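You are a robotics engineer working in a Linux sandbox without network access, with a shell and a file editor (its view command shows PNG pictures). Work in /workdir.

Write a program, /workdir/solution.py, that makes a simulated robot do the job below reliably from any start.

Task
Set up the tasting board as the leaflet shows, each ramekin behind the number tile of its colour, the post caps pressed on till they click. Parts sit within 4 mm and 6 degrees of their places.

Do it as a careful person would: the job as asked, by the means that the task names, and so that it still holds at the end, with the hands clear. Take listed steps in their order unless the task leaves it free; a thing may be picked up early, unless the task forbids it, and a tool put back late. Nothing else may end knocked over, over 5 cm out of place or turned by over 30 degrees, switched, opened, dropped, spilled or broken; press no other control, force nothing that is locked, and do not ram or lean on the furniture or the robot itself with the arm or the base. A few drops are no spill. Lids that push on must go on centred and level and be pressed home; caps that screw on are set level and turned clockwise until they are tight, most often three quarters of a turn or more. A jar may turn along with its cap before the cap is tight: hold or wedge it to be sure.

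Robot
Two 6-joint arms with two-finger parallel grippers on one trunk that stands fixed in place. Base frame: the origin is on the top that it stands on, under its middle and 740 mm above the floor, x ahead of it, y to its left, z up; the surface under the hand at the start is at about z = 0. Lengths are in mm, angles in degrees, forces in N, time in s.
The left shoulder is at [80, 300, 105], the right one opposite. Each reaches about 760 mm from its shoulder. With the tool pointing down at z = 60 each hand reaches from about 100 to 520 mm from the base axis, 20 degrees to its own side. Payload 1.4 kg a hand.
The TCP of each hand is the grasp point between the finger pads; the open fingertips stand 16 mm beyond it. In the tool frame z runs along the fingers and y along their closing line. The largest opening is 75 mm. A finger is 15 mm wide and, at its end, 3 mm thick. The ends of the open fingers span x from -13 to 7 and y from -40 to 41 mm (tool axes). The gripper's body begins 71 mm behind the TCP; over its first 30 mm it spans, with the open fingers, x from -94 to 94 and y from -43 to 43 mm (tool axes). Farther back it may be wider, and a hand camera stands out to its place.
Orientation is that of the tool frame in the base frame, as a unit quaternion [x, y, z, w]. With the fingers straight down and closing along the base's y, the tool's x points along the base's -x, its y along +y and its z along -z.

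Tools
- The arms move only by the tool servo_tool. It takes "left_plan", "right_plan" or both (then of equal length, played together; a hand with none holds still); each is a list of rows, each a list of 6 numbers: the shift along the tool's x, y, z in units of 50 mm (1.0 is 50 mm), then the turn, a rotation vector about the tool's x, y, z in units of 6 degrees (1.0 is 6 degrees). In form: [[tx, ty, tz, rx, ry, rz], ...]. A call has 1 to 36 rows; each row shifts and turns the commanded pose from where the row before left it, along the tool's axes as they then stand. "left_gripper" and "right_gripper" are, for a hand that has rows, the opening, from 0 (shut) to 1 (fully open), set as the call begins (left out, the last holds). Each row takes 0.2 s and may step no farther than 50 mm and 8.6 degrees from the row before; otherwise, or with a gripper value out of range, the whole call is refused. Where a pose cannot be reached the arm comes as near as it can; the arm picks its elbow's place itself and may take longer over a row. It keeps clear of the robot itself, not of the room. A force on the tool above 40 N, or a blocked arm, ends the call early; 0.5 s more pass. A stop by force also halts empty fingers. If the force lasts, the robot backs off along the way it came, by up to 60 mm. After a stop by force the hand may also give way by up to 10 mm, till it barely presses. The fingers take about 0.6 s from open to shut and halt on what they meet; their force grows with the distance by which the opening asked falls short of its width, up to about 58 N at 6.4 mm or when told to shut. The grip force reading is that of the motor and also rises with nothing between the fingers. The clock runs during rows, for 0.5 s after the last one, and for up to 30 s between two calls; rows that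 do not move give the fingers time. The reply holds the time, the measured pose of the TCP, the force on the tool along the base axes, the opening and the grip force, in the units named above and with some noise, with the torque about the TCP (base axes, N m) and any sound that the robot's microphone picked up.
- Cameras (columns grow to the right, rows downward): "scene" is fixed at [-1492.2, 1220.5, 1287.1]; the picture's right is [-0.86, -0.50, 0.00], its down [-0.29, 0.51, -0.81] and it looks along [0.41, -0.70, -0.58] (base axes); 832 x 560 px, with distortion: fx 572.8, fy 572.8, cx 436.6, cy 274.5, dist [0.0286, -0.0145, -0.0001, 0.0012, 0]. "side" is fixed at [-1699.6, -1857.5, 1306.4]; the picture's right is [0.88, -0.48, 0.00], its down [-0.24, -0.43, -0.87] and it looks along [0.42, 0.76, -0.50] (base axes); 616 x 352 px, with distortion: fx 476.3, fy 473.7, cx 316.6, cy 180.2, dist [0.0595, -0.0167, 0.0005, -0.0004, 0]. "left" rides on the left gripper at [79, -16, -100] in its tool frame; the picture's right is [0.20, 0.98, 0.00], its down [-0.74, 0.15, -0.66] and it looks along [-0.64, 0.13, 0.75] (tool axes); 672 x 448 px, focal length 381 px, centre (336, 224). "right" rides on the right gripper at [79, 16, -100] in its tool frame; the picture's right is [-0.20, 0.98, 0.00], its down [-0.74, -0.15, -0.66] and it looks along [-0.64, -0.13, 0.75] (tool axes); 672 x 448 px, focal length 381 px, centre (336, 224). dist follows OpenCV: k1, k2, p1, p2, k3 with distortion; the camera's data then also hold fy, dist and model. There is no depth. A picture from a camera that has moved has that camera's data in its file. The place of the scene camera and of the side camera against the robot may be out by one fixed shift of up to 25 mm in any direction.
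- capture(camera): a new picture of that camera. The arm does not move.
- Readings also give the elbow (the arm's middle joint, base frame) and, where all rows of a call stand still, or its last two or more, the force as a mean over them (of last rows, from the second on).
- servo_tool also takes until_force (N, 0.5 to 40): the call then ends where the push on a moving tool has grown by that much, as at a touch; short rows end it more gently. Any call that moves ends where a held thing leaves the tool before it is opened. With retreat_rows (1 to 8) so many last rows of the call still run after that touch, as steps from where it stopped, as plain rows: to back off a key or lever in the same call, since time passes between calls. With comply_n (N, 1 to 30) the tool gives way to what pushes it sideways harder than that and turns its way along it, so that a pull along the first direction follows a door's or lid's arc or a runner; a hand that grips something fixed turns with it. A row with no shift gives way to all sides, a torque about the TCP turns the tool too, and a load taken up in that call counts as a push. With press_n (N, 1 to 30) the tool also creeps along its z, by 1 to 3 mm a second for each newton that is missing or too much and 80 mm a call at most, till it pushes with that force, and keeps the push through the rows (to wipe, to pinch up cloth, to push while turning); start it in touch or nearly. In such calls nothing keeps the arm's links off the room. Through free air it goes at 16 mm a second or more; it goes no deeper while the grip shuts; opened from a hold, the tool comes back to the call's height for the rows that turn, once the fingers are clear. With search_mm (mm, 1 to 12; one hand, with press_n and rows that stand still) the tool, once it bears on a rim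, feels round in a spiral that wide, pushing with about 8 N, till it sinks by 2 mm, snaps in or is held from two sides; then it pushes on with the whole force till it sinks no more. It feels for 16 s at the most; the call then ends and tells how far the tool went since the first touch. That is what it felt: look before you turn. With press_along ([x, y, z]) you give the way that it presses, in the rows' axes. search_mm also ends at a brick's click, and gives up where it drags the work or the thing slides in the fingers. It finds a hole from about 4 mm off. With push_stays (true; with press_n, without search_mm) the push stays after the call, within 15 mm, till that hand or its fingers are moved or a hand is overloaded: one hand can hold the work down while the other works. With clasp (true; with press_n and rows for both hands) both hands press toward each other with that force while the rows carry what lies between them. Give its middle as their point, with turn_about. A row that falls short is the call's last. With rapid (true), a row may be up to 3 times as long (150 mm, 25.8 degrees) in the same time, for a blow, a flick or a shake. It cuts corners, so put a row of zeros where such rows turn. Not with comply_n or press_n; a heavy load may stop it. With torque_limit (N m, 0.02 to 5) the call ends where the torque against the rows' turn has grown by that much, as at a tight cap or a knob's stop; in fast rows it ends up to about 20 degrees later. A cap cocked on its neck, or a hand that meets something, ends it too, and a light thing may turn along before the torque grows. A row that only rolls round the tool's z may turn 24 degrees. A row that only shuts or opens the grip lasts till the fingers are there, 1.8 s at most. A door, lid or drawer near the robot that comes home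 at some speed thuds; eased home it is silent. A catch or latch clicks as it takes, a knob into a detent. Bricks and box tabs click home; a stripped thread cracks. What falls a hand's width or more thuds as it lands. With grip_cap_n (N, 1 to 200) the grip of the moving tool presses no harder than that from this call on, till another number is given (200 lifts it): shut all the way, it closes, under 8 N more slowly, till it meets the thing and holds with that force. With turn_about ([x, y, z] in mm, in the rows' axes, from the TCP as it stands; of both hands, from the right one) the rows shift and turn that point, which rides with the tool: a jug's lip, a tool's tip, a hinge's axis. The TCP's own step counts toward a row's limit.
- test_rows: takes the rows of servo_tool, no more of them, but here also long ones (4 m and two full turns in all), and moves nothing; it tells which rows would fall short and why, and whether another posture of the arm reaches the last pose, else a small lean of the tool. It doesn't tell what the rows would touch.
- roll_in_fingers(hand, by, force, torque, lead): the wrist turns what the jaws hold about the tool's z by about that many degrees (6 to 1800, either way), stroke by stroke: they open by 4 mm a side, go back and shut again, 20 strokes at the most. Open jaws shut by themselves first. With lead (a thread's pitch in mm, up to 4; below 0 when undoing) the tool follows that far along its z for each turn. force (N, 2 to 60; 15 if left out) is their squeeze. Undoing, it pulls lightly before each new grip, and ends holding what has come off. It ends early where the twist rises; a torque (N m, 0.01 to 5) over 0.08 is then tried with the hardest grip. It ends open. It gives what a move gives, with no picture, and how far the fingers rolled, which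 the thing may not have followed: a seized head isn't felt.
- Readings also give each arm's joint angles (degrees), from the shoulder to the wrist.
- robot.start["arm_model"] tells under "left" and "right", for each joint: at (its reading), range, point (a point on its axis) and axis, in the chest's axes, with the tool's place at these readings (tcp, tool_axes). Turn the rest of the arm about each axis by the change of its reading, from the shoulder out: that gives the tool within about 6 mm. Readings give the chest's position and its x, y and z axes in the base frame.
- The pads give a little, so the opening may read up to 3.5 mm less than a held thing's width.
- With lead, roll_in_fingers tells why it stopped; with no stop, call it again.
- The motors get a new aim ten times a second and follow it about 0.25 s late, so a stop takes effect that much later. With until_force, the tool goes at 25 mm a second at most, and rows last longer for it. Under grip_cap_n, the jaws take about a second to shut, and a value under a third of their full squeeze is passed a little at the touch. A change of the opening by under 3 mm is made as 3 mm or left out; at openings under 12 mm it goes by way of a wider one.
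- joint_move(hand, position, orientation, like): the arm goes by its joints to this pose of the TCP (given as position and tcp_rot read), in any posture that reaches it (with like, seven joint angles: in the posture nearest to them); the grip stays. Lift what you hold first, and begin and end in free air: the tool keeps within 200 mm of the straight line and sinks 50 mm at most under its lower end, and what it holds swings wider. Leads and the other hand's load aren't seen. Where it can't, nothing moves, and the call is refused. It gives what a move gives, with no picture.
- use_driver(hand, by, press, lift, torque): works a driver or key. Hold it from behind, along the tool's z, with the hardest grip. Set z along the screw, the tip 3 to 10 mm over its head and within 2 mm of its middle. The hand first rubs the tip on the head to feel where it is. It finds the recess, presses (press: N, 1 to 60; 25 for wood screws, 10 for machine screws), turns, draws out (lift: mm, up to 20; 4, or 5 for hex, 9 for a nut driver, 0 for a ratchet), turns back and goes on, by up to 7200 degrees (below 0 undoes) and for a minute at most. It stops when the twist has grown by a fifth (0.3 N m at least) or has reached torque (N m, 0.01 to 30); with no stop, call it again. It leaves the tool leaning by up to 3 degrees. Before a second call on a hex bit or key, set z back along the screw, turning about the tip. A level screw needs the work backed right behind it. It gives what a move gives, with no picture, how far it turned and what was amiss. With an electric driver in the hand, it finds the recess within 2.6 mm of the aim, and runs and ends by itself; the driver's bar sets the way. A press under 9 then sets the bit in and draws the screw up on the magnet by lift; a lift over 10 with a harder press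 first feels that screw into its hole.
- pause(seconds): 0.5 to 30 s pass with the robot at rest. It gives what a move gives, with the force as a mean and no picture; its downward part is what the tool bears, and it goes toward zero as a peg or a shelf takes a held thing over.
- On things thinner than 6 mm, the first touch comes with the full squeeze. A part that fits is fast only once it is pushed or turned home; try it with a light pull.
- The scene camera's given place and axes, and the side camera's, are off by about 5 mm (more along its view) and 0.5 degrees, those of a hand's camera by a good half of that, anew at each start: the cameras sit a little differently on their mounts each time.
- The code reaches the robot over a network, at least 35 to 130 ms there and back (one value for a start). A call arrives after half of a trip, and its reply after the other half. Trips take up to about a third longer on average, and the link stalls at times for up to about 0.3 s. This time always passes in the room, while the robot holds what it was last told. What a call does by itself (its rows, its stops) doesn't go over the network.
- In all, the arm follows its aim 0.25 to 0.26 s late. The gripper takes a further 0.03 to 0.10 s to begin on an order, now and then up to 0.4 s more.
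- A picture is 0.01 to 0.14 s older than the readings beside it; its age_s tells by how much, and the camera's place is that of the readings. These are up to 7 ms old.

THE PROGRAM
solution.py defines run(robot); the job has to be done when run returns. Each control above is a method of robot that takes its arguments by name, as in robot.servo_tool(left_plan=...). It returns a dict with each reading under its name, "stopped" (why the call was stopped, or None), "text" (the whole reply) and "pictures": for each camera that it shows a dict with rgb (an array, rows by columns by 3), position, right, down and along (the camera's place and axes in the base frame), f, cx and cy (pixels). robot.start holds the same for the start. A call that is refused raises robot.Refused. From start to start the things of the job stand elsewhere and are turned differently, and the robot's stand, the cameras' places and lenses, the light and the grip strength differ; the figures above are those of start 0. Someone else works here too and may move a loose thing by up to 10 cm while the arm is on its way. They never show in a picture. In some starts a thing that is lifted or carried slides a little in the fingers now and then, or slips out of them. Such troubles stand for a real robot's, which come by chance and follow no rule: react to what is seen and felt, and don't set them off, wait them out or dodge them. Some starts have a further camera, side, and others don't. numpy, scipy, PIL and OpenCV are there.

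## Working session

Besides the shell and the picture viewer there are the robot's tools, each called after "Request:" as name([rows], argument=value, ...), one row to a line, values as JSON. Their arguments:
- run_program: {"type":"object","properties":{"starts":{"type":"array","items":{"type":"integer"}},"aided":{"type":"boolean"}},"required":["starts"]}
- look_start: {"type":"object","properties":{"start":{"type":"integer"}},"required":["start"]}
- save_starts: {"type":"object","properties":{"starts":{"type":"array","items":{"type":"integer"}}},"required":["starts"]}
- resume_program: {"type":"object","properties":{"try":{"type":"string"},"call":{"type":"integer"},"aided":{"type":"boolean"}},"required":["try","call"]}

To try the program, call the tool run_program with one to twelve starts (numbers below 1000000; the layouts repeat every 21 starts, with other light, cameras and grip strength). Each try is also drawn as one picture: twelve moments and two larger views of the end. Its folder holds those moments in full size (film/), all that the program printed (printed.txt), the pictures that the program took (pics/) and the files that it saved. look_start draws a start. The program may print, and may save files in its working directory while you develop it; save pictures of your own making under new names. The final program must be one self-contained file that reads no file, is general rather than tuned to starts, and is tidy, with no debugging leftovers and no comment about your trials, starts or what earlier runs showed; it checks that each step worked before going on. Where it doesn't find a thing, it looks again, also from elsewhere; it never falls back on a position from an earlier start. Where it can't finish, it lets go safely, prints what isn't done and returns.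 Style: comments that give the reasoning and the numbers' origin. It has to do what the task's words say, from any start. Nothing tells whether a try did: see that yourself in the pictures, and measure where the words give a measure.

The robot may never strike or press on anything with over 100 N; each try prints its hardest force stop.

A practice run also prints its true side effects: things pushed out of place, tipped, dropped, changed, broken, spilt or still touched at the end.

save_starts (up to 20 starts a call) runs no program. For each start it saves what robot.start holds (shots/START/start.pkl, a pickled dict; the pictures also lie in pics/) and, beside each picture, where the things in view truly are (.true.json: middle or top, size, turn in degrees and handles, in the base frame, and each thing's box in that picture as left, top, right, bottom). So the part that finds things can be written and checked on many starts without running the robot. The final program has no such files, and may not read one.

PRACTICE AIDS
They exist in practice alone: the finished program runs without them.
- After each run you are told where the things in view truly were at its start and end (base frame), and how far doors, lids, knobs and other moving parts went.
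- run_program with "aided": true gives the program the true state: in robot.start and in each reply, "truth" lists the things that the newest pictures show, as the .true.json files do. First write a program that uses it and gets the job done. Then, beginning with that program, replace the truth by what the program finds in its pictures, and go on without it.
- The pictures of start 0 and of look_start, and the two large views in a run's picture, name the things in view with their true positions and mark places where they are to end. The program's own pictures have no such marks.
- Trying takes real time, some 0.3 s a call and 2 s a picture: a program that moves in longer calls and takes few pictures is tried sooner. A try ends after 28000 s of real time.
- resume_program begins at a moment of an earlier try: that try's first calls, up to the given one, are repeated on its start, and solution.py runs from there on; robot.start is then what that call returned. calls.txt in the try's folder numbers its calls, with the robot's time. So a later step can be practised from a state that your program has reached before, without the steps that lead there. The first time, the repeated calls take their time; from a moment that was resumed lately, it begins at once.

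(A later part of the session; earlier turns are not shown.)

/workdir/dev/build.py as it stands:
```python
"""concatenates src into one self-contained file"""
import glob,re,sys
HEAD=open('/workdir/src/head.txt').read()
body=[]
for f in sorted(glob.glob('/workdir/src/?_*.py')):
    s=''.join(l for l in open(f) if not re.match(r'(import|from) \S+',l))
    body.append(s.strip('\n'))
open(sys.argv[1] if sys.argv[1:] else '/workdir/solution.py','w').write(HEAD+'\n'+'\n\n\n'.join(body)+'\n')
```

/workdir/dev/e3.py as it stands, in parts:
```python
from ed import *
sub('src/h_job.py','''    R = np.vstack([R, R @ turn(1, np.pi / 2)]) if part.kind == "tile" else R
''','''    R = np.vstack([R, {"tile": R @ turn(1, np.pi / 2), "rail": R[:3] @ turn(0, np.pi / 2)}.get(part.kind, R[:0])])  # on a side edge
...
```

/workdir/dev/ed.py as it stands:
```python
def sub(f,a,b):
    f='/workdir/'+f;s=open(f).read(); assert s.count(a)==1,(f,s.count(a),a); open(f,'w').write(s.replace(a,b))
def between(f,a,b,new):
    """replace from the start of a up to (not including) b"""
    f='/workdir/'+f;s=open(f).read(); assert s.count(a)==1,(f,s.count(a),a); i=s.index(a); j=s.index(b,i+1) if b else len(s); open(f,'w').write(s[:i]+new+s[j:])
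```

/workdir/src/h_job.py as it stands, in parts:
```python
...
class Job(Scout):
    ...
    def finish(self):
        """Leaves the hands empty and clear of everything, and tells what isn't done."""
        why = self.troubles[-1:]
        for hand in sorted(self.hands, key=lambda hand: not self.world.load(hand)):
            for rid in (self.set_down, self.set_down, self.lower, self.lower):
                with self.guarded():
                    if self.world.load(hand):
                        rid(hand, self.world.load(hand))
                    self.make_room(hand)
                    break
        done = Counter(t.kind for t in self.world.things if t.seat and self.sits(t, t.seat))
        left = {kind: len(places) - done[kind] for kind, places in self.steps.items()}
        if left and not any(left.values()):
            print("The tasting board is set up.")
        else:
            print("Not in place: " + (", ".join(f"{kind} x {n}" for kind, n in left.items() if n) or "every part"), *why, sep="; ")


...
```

View /tmp/e1008.png

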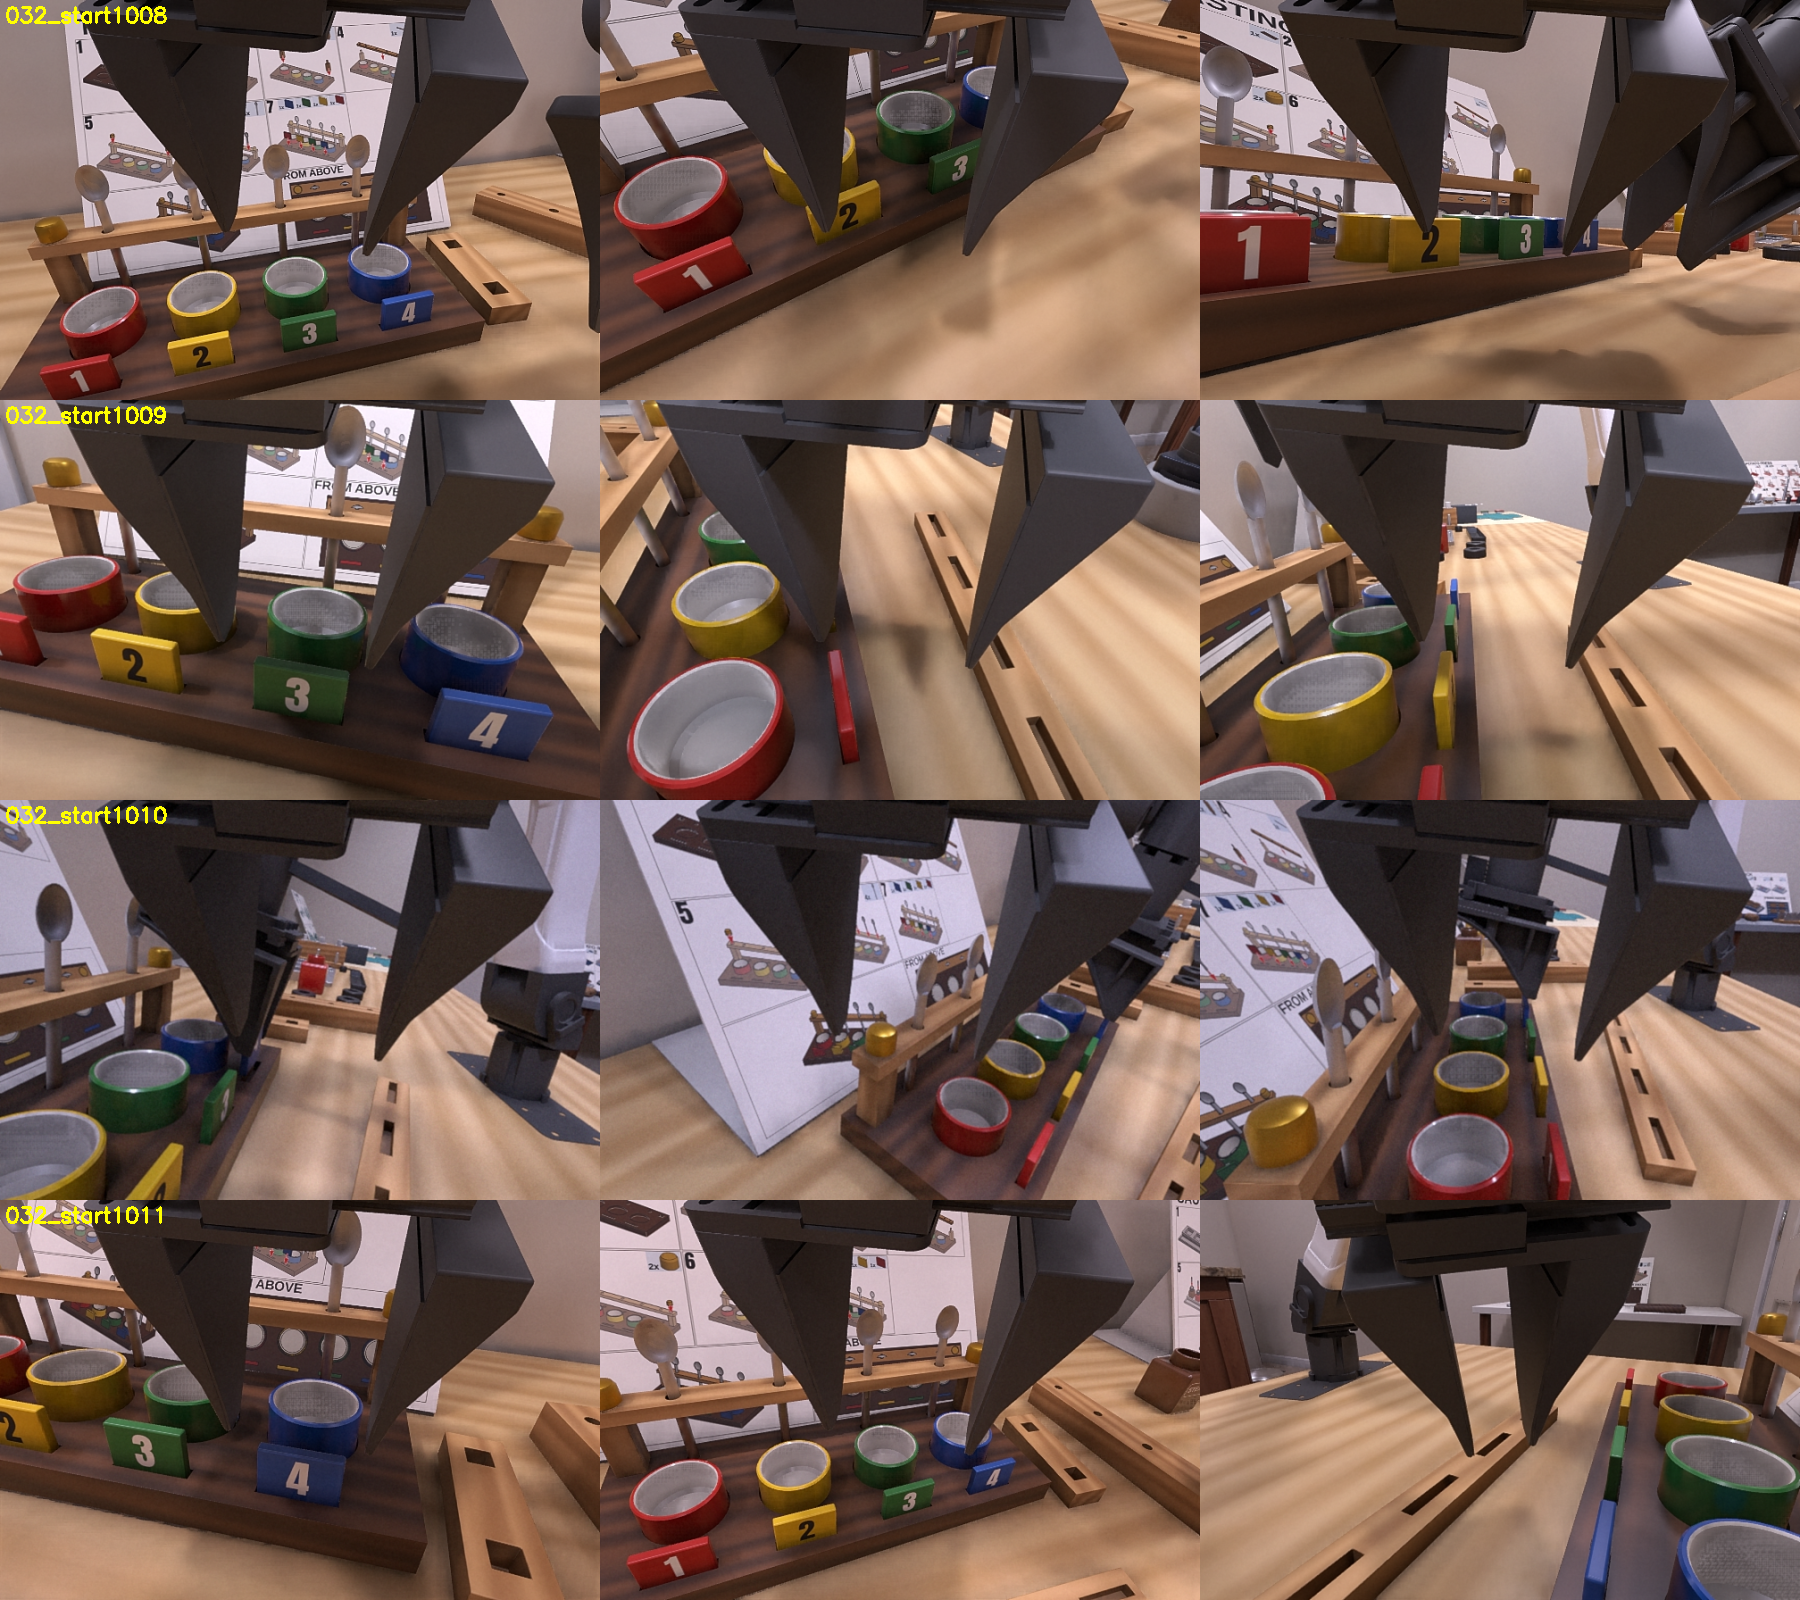

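View /tmp/e1012.png

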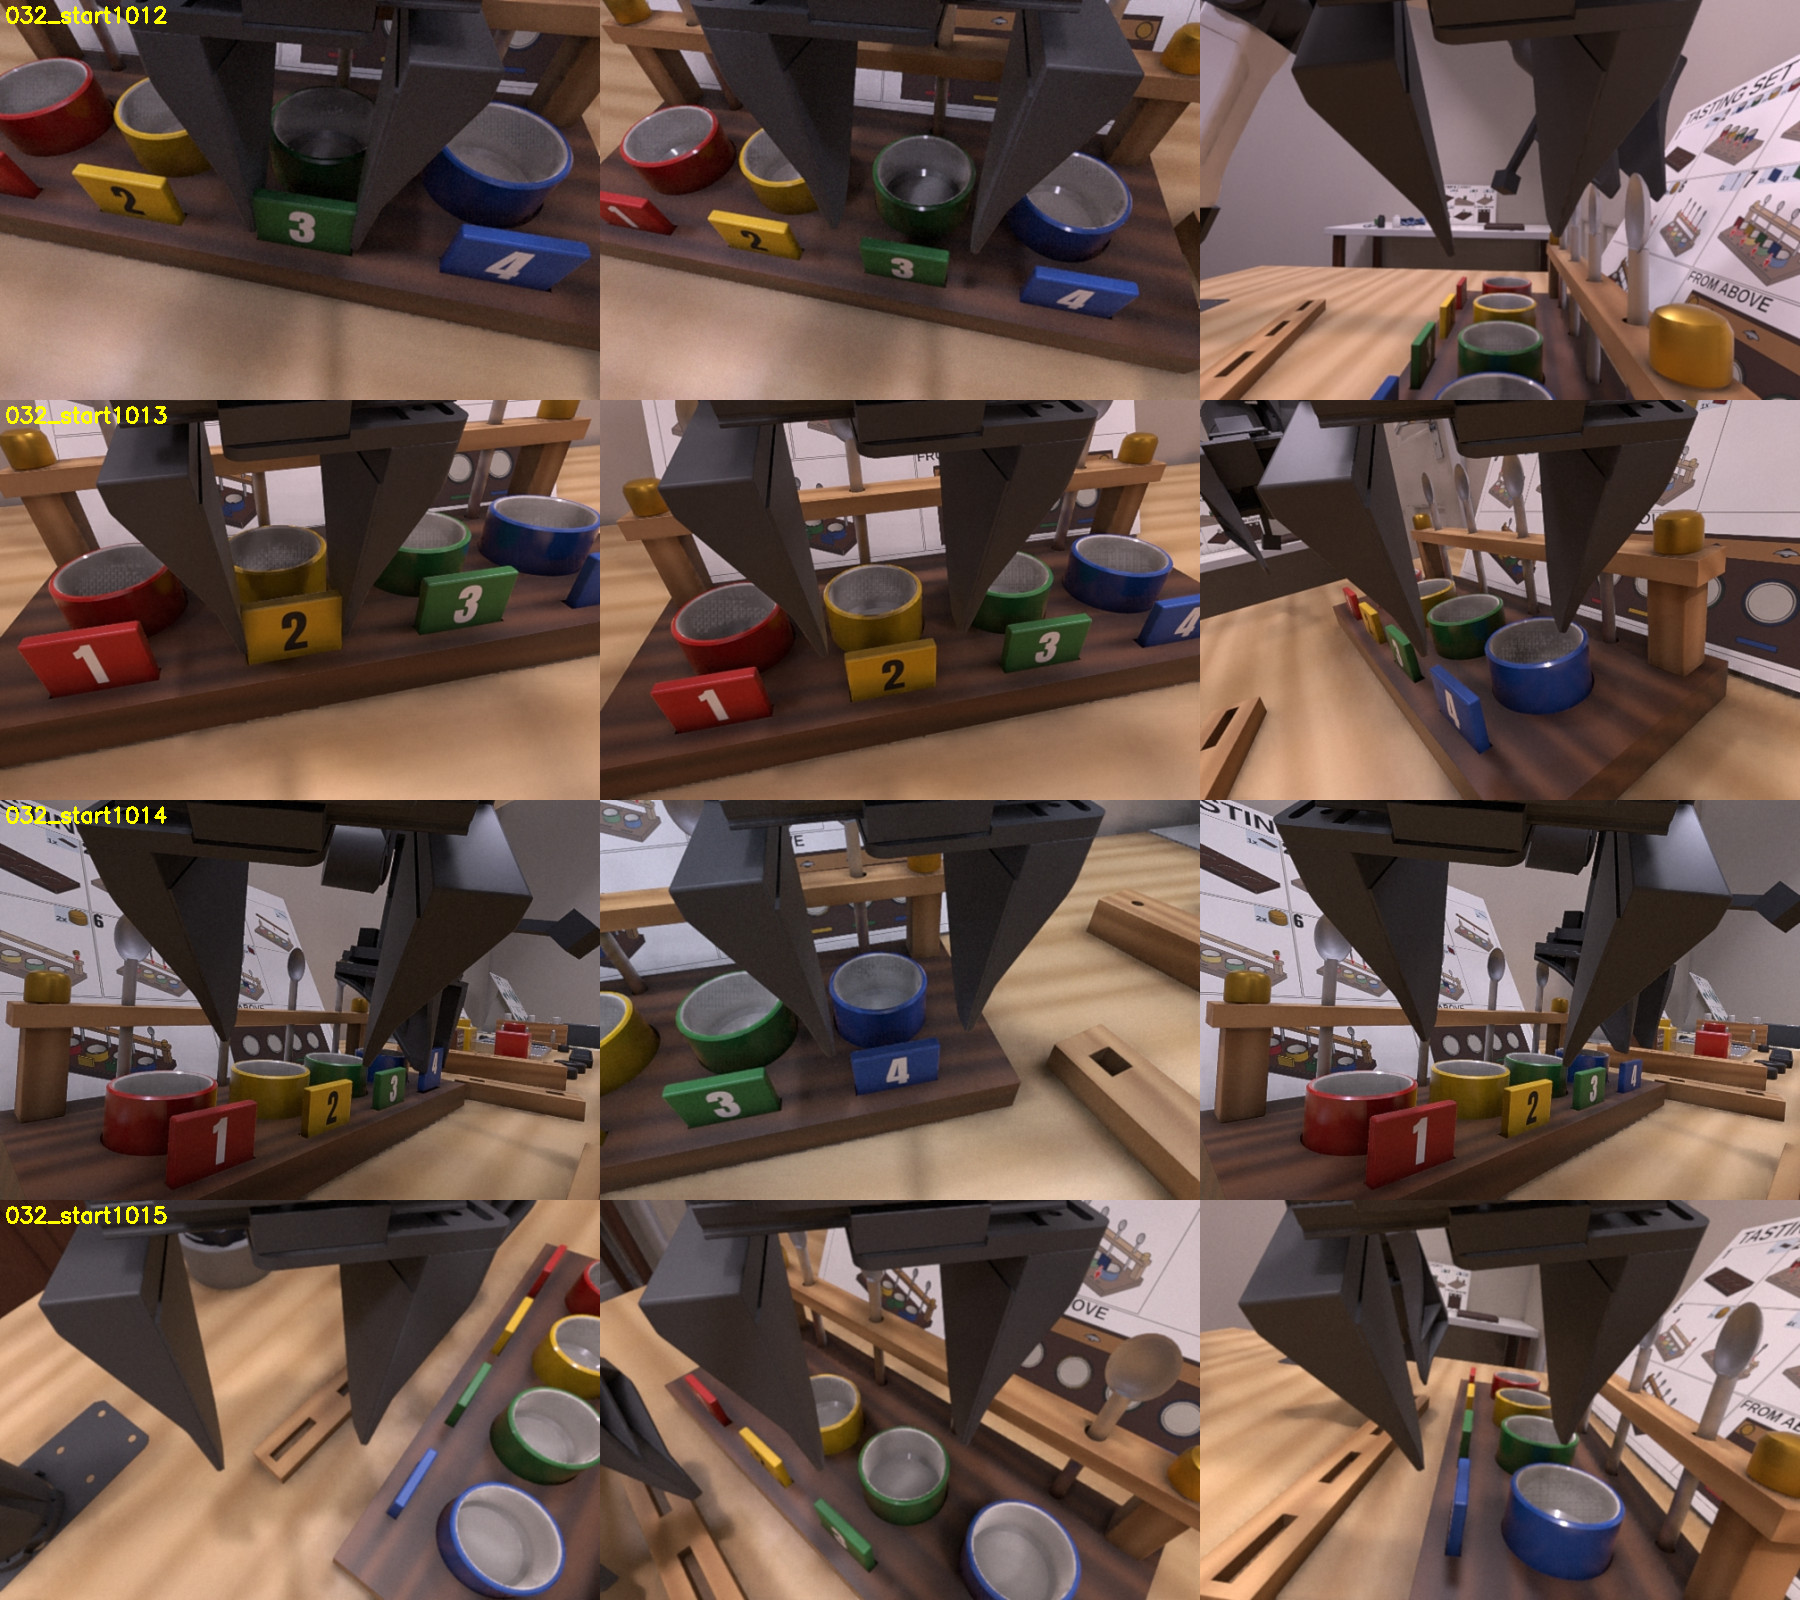

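View /tmp/e1016.png

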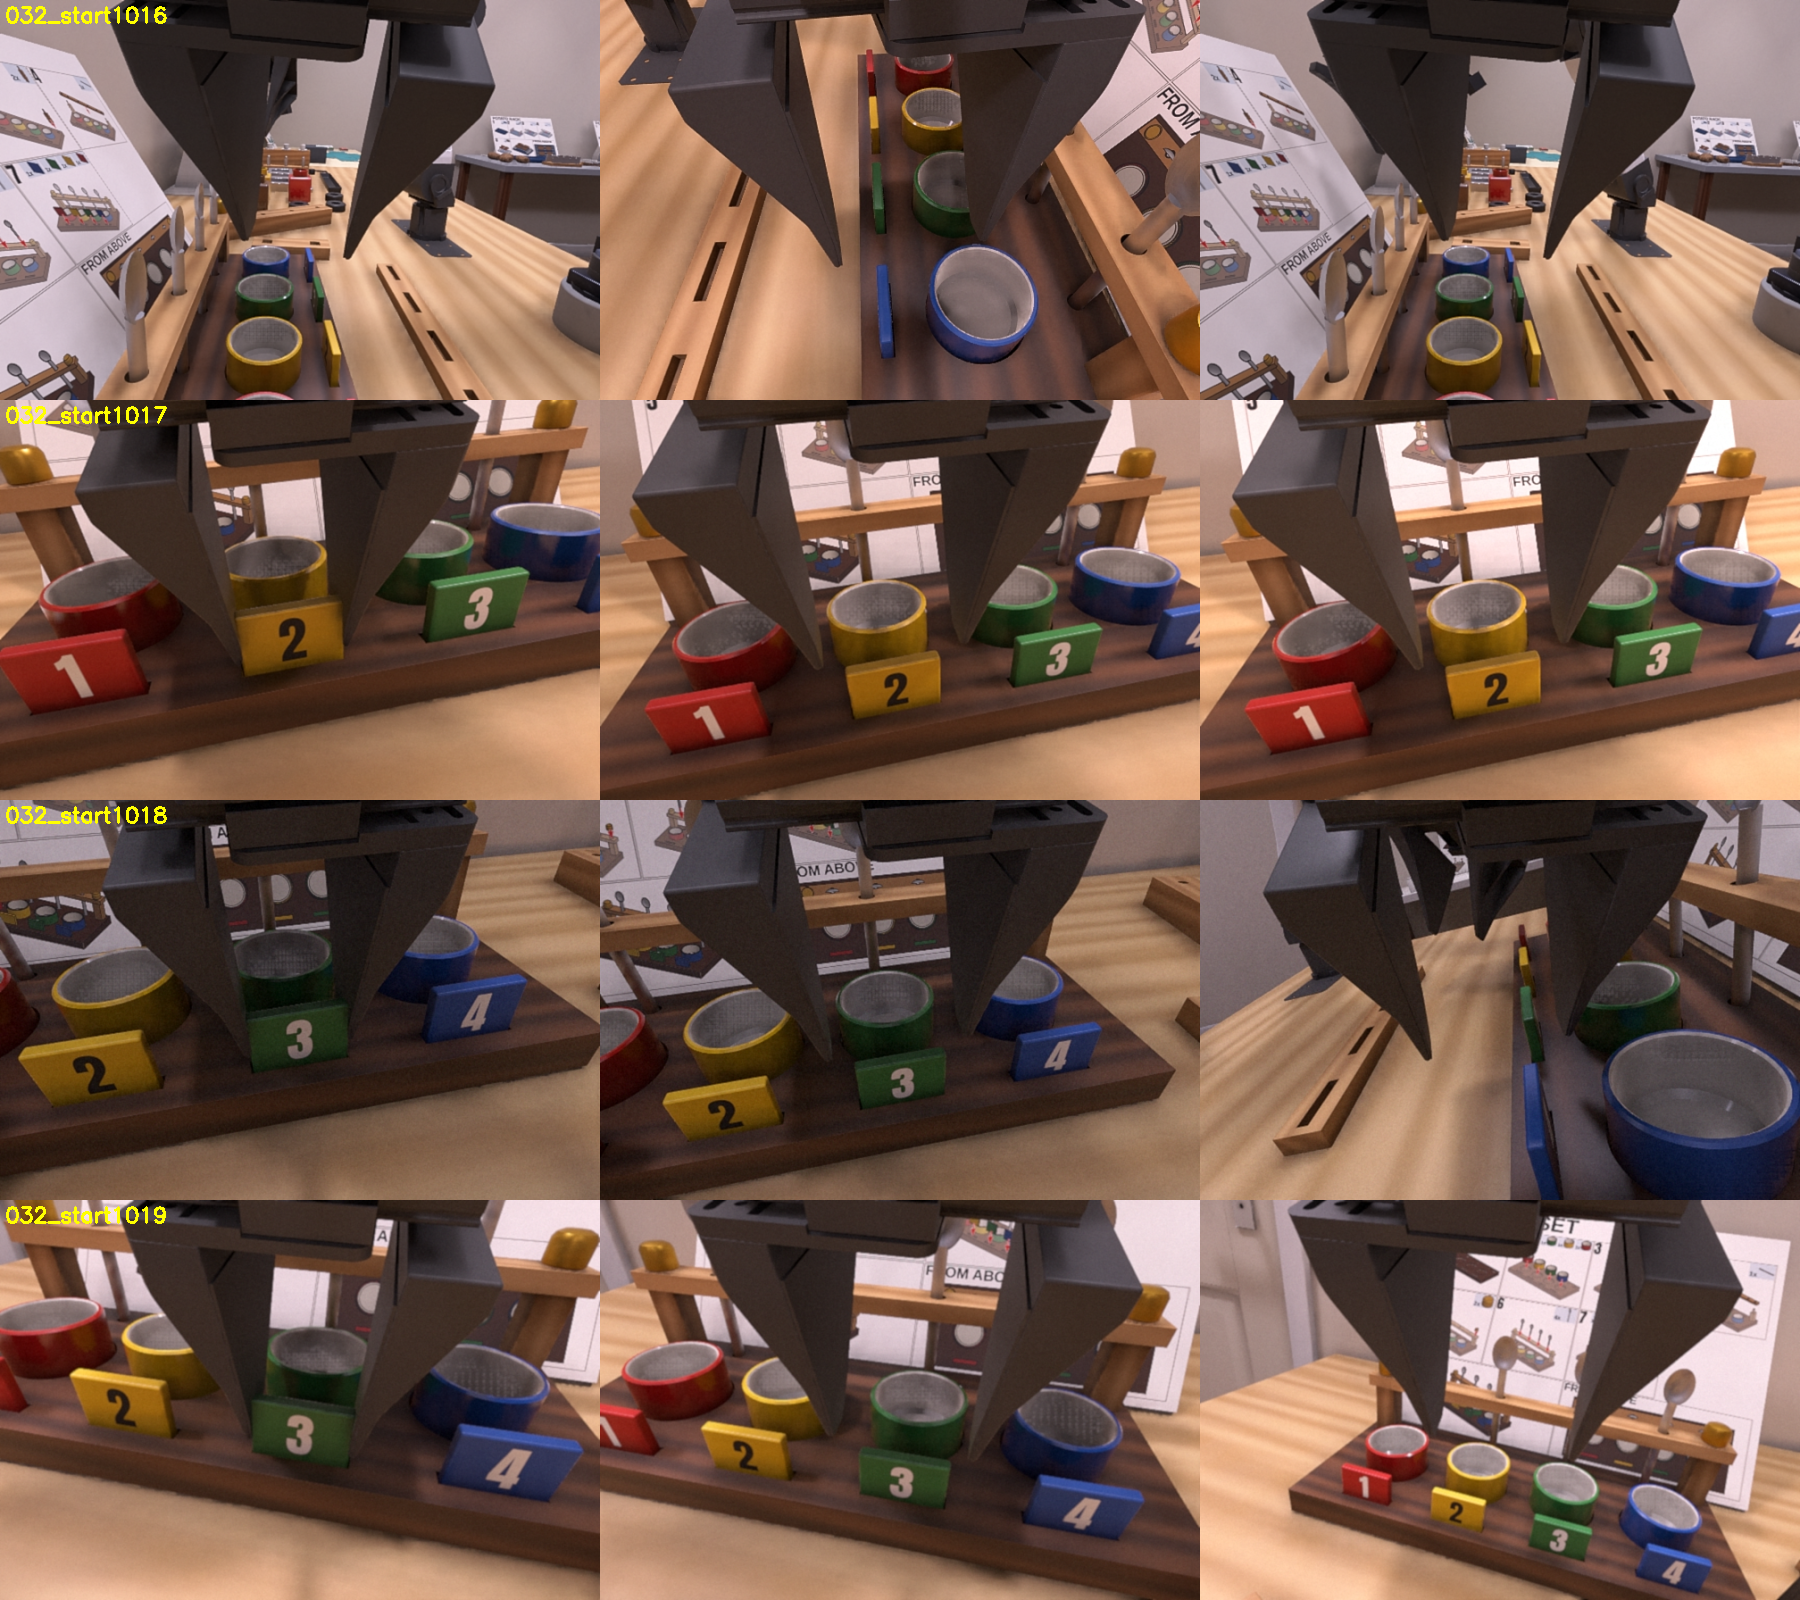

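```bash
cd /workdir && python3 - <<'E'
import sys; sys.path.insert(0,'dev')
from ed import sub
sub('src/h_job.py','''        """Leaves the hands empty and clear of everything, and tells what isn't done."""
        why = self.troubles[-1:]
''','''        """Leaves the hands empty and clear of everything, and tells what went wrong and what isn't done."""
''')
sub('src/h_job.py','''        if left and not any(left.values()):
''','''        for trouble, times in Counter(self.troubles).items():
            print(f"Mishap ({times} x): {trouble}")
        if left and not any(left.values()):
''')
sub('src/h_job.py','''            print("Not in place: " + (", ".join(f"{kind} x {n}" for kind, n in left.items() if n) or "every part"), *why, sep="; ")
''','''            print("Not in place:", ", ".join(f"{kind} x {n}" for kind, n in left.items() if n) or "every part")
''')
E
python3 dev/build.py && diff data/solution_032.py solution.py; python3 -c "import solution" && rm -rf __pycache__
```

```text
2440,2441c2440
<         """Leaves the hands empty and clear of everything, and tells what isn't done."""
<         why = self.troubles[-1:]
---
>         """Leaves the hands empty and clear of everything, and tells what went wrong and what isn't done."""
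2450a2450,2451
>         for trouble, times in Counter(self.troubles).items():
>             print(f"Mishap ({times} x): {trouble}")
2454c2455
<             print("Not in place: " + (", ".join(f"{kind} x {n}" for kind, n in left.items() if n) or "every part"), *why, sep="; ")
---
>             print("Not in place:", ", ".join(f"{kind} x {n}" for kind, n in left.items() if n) or "every part")
```

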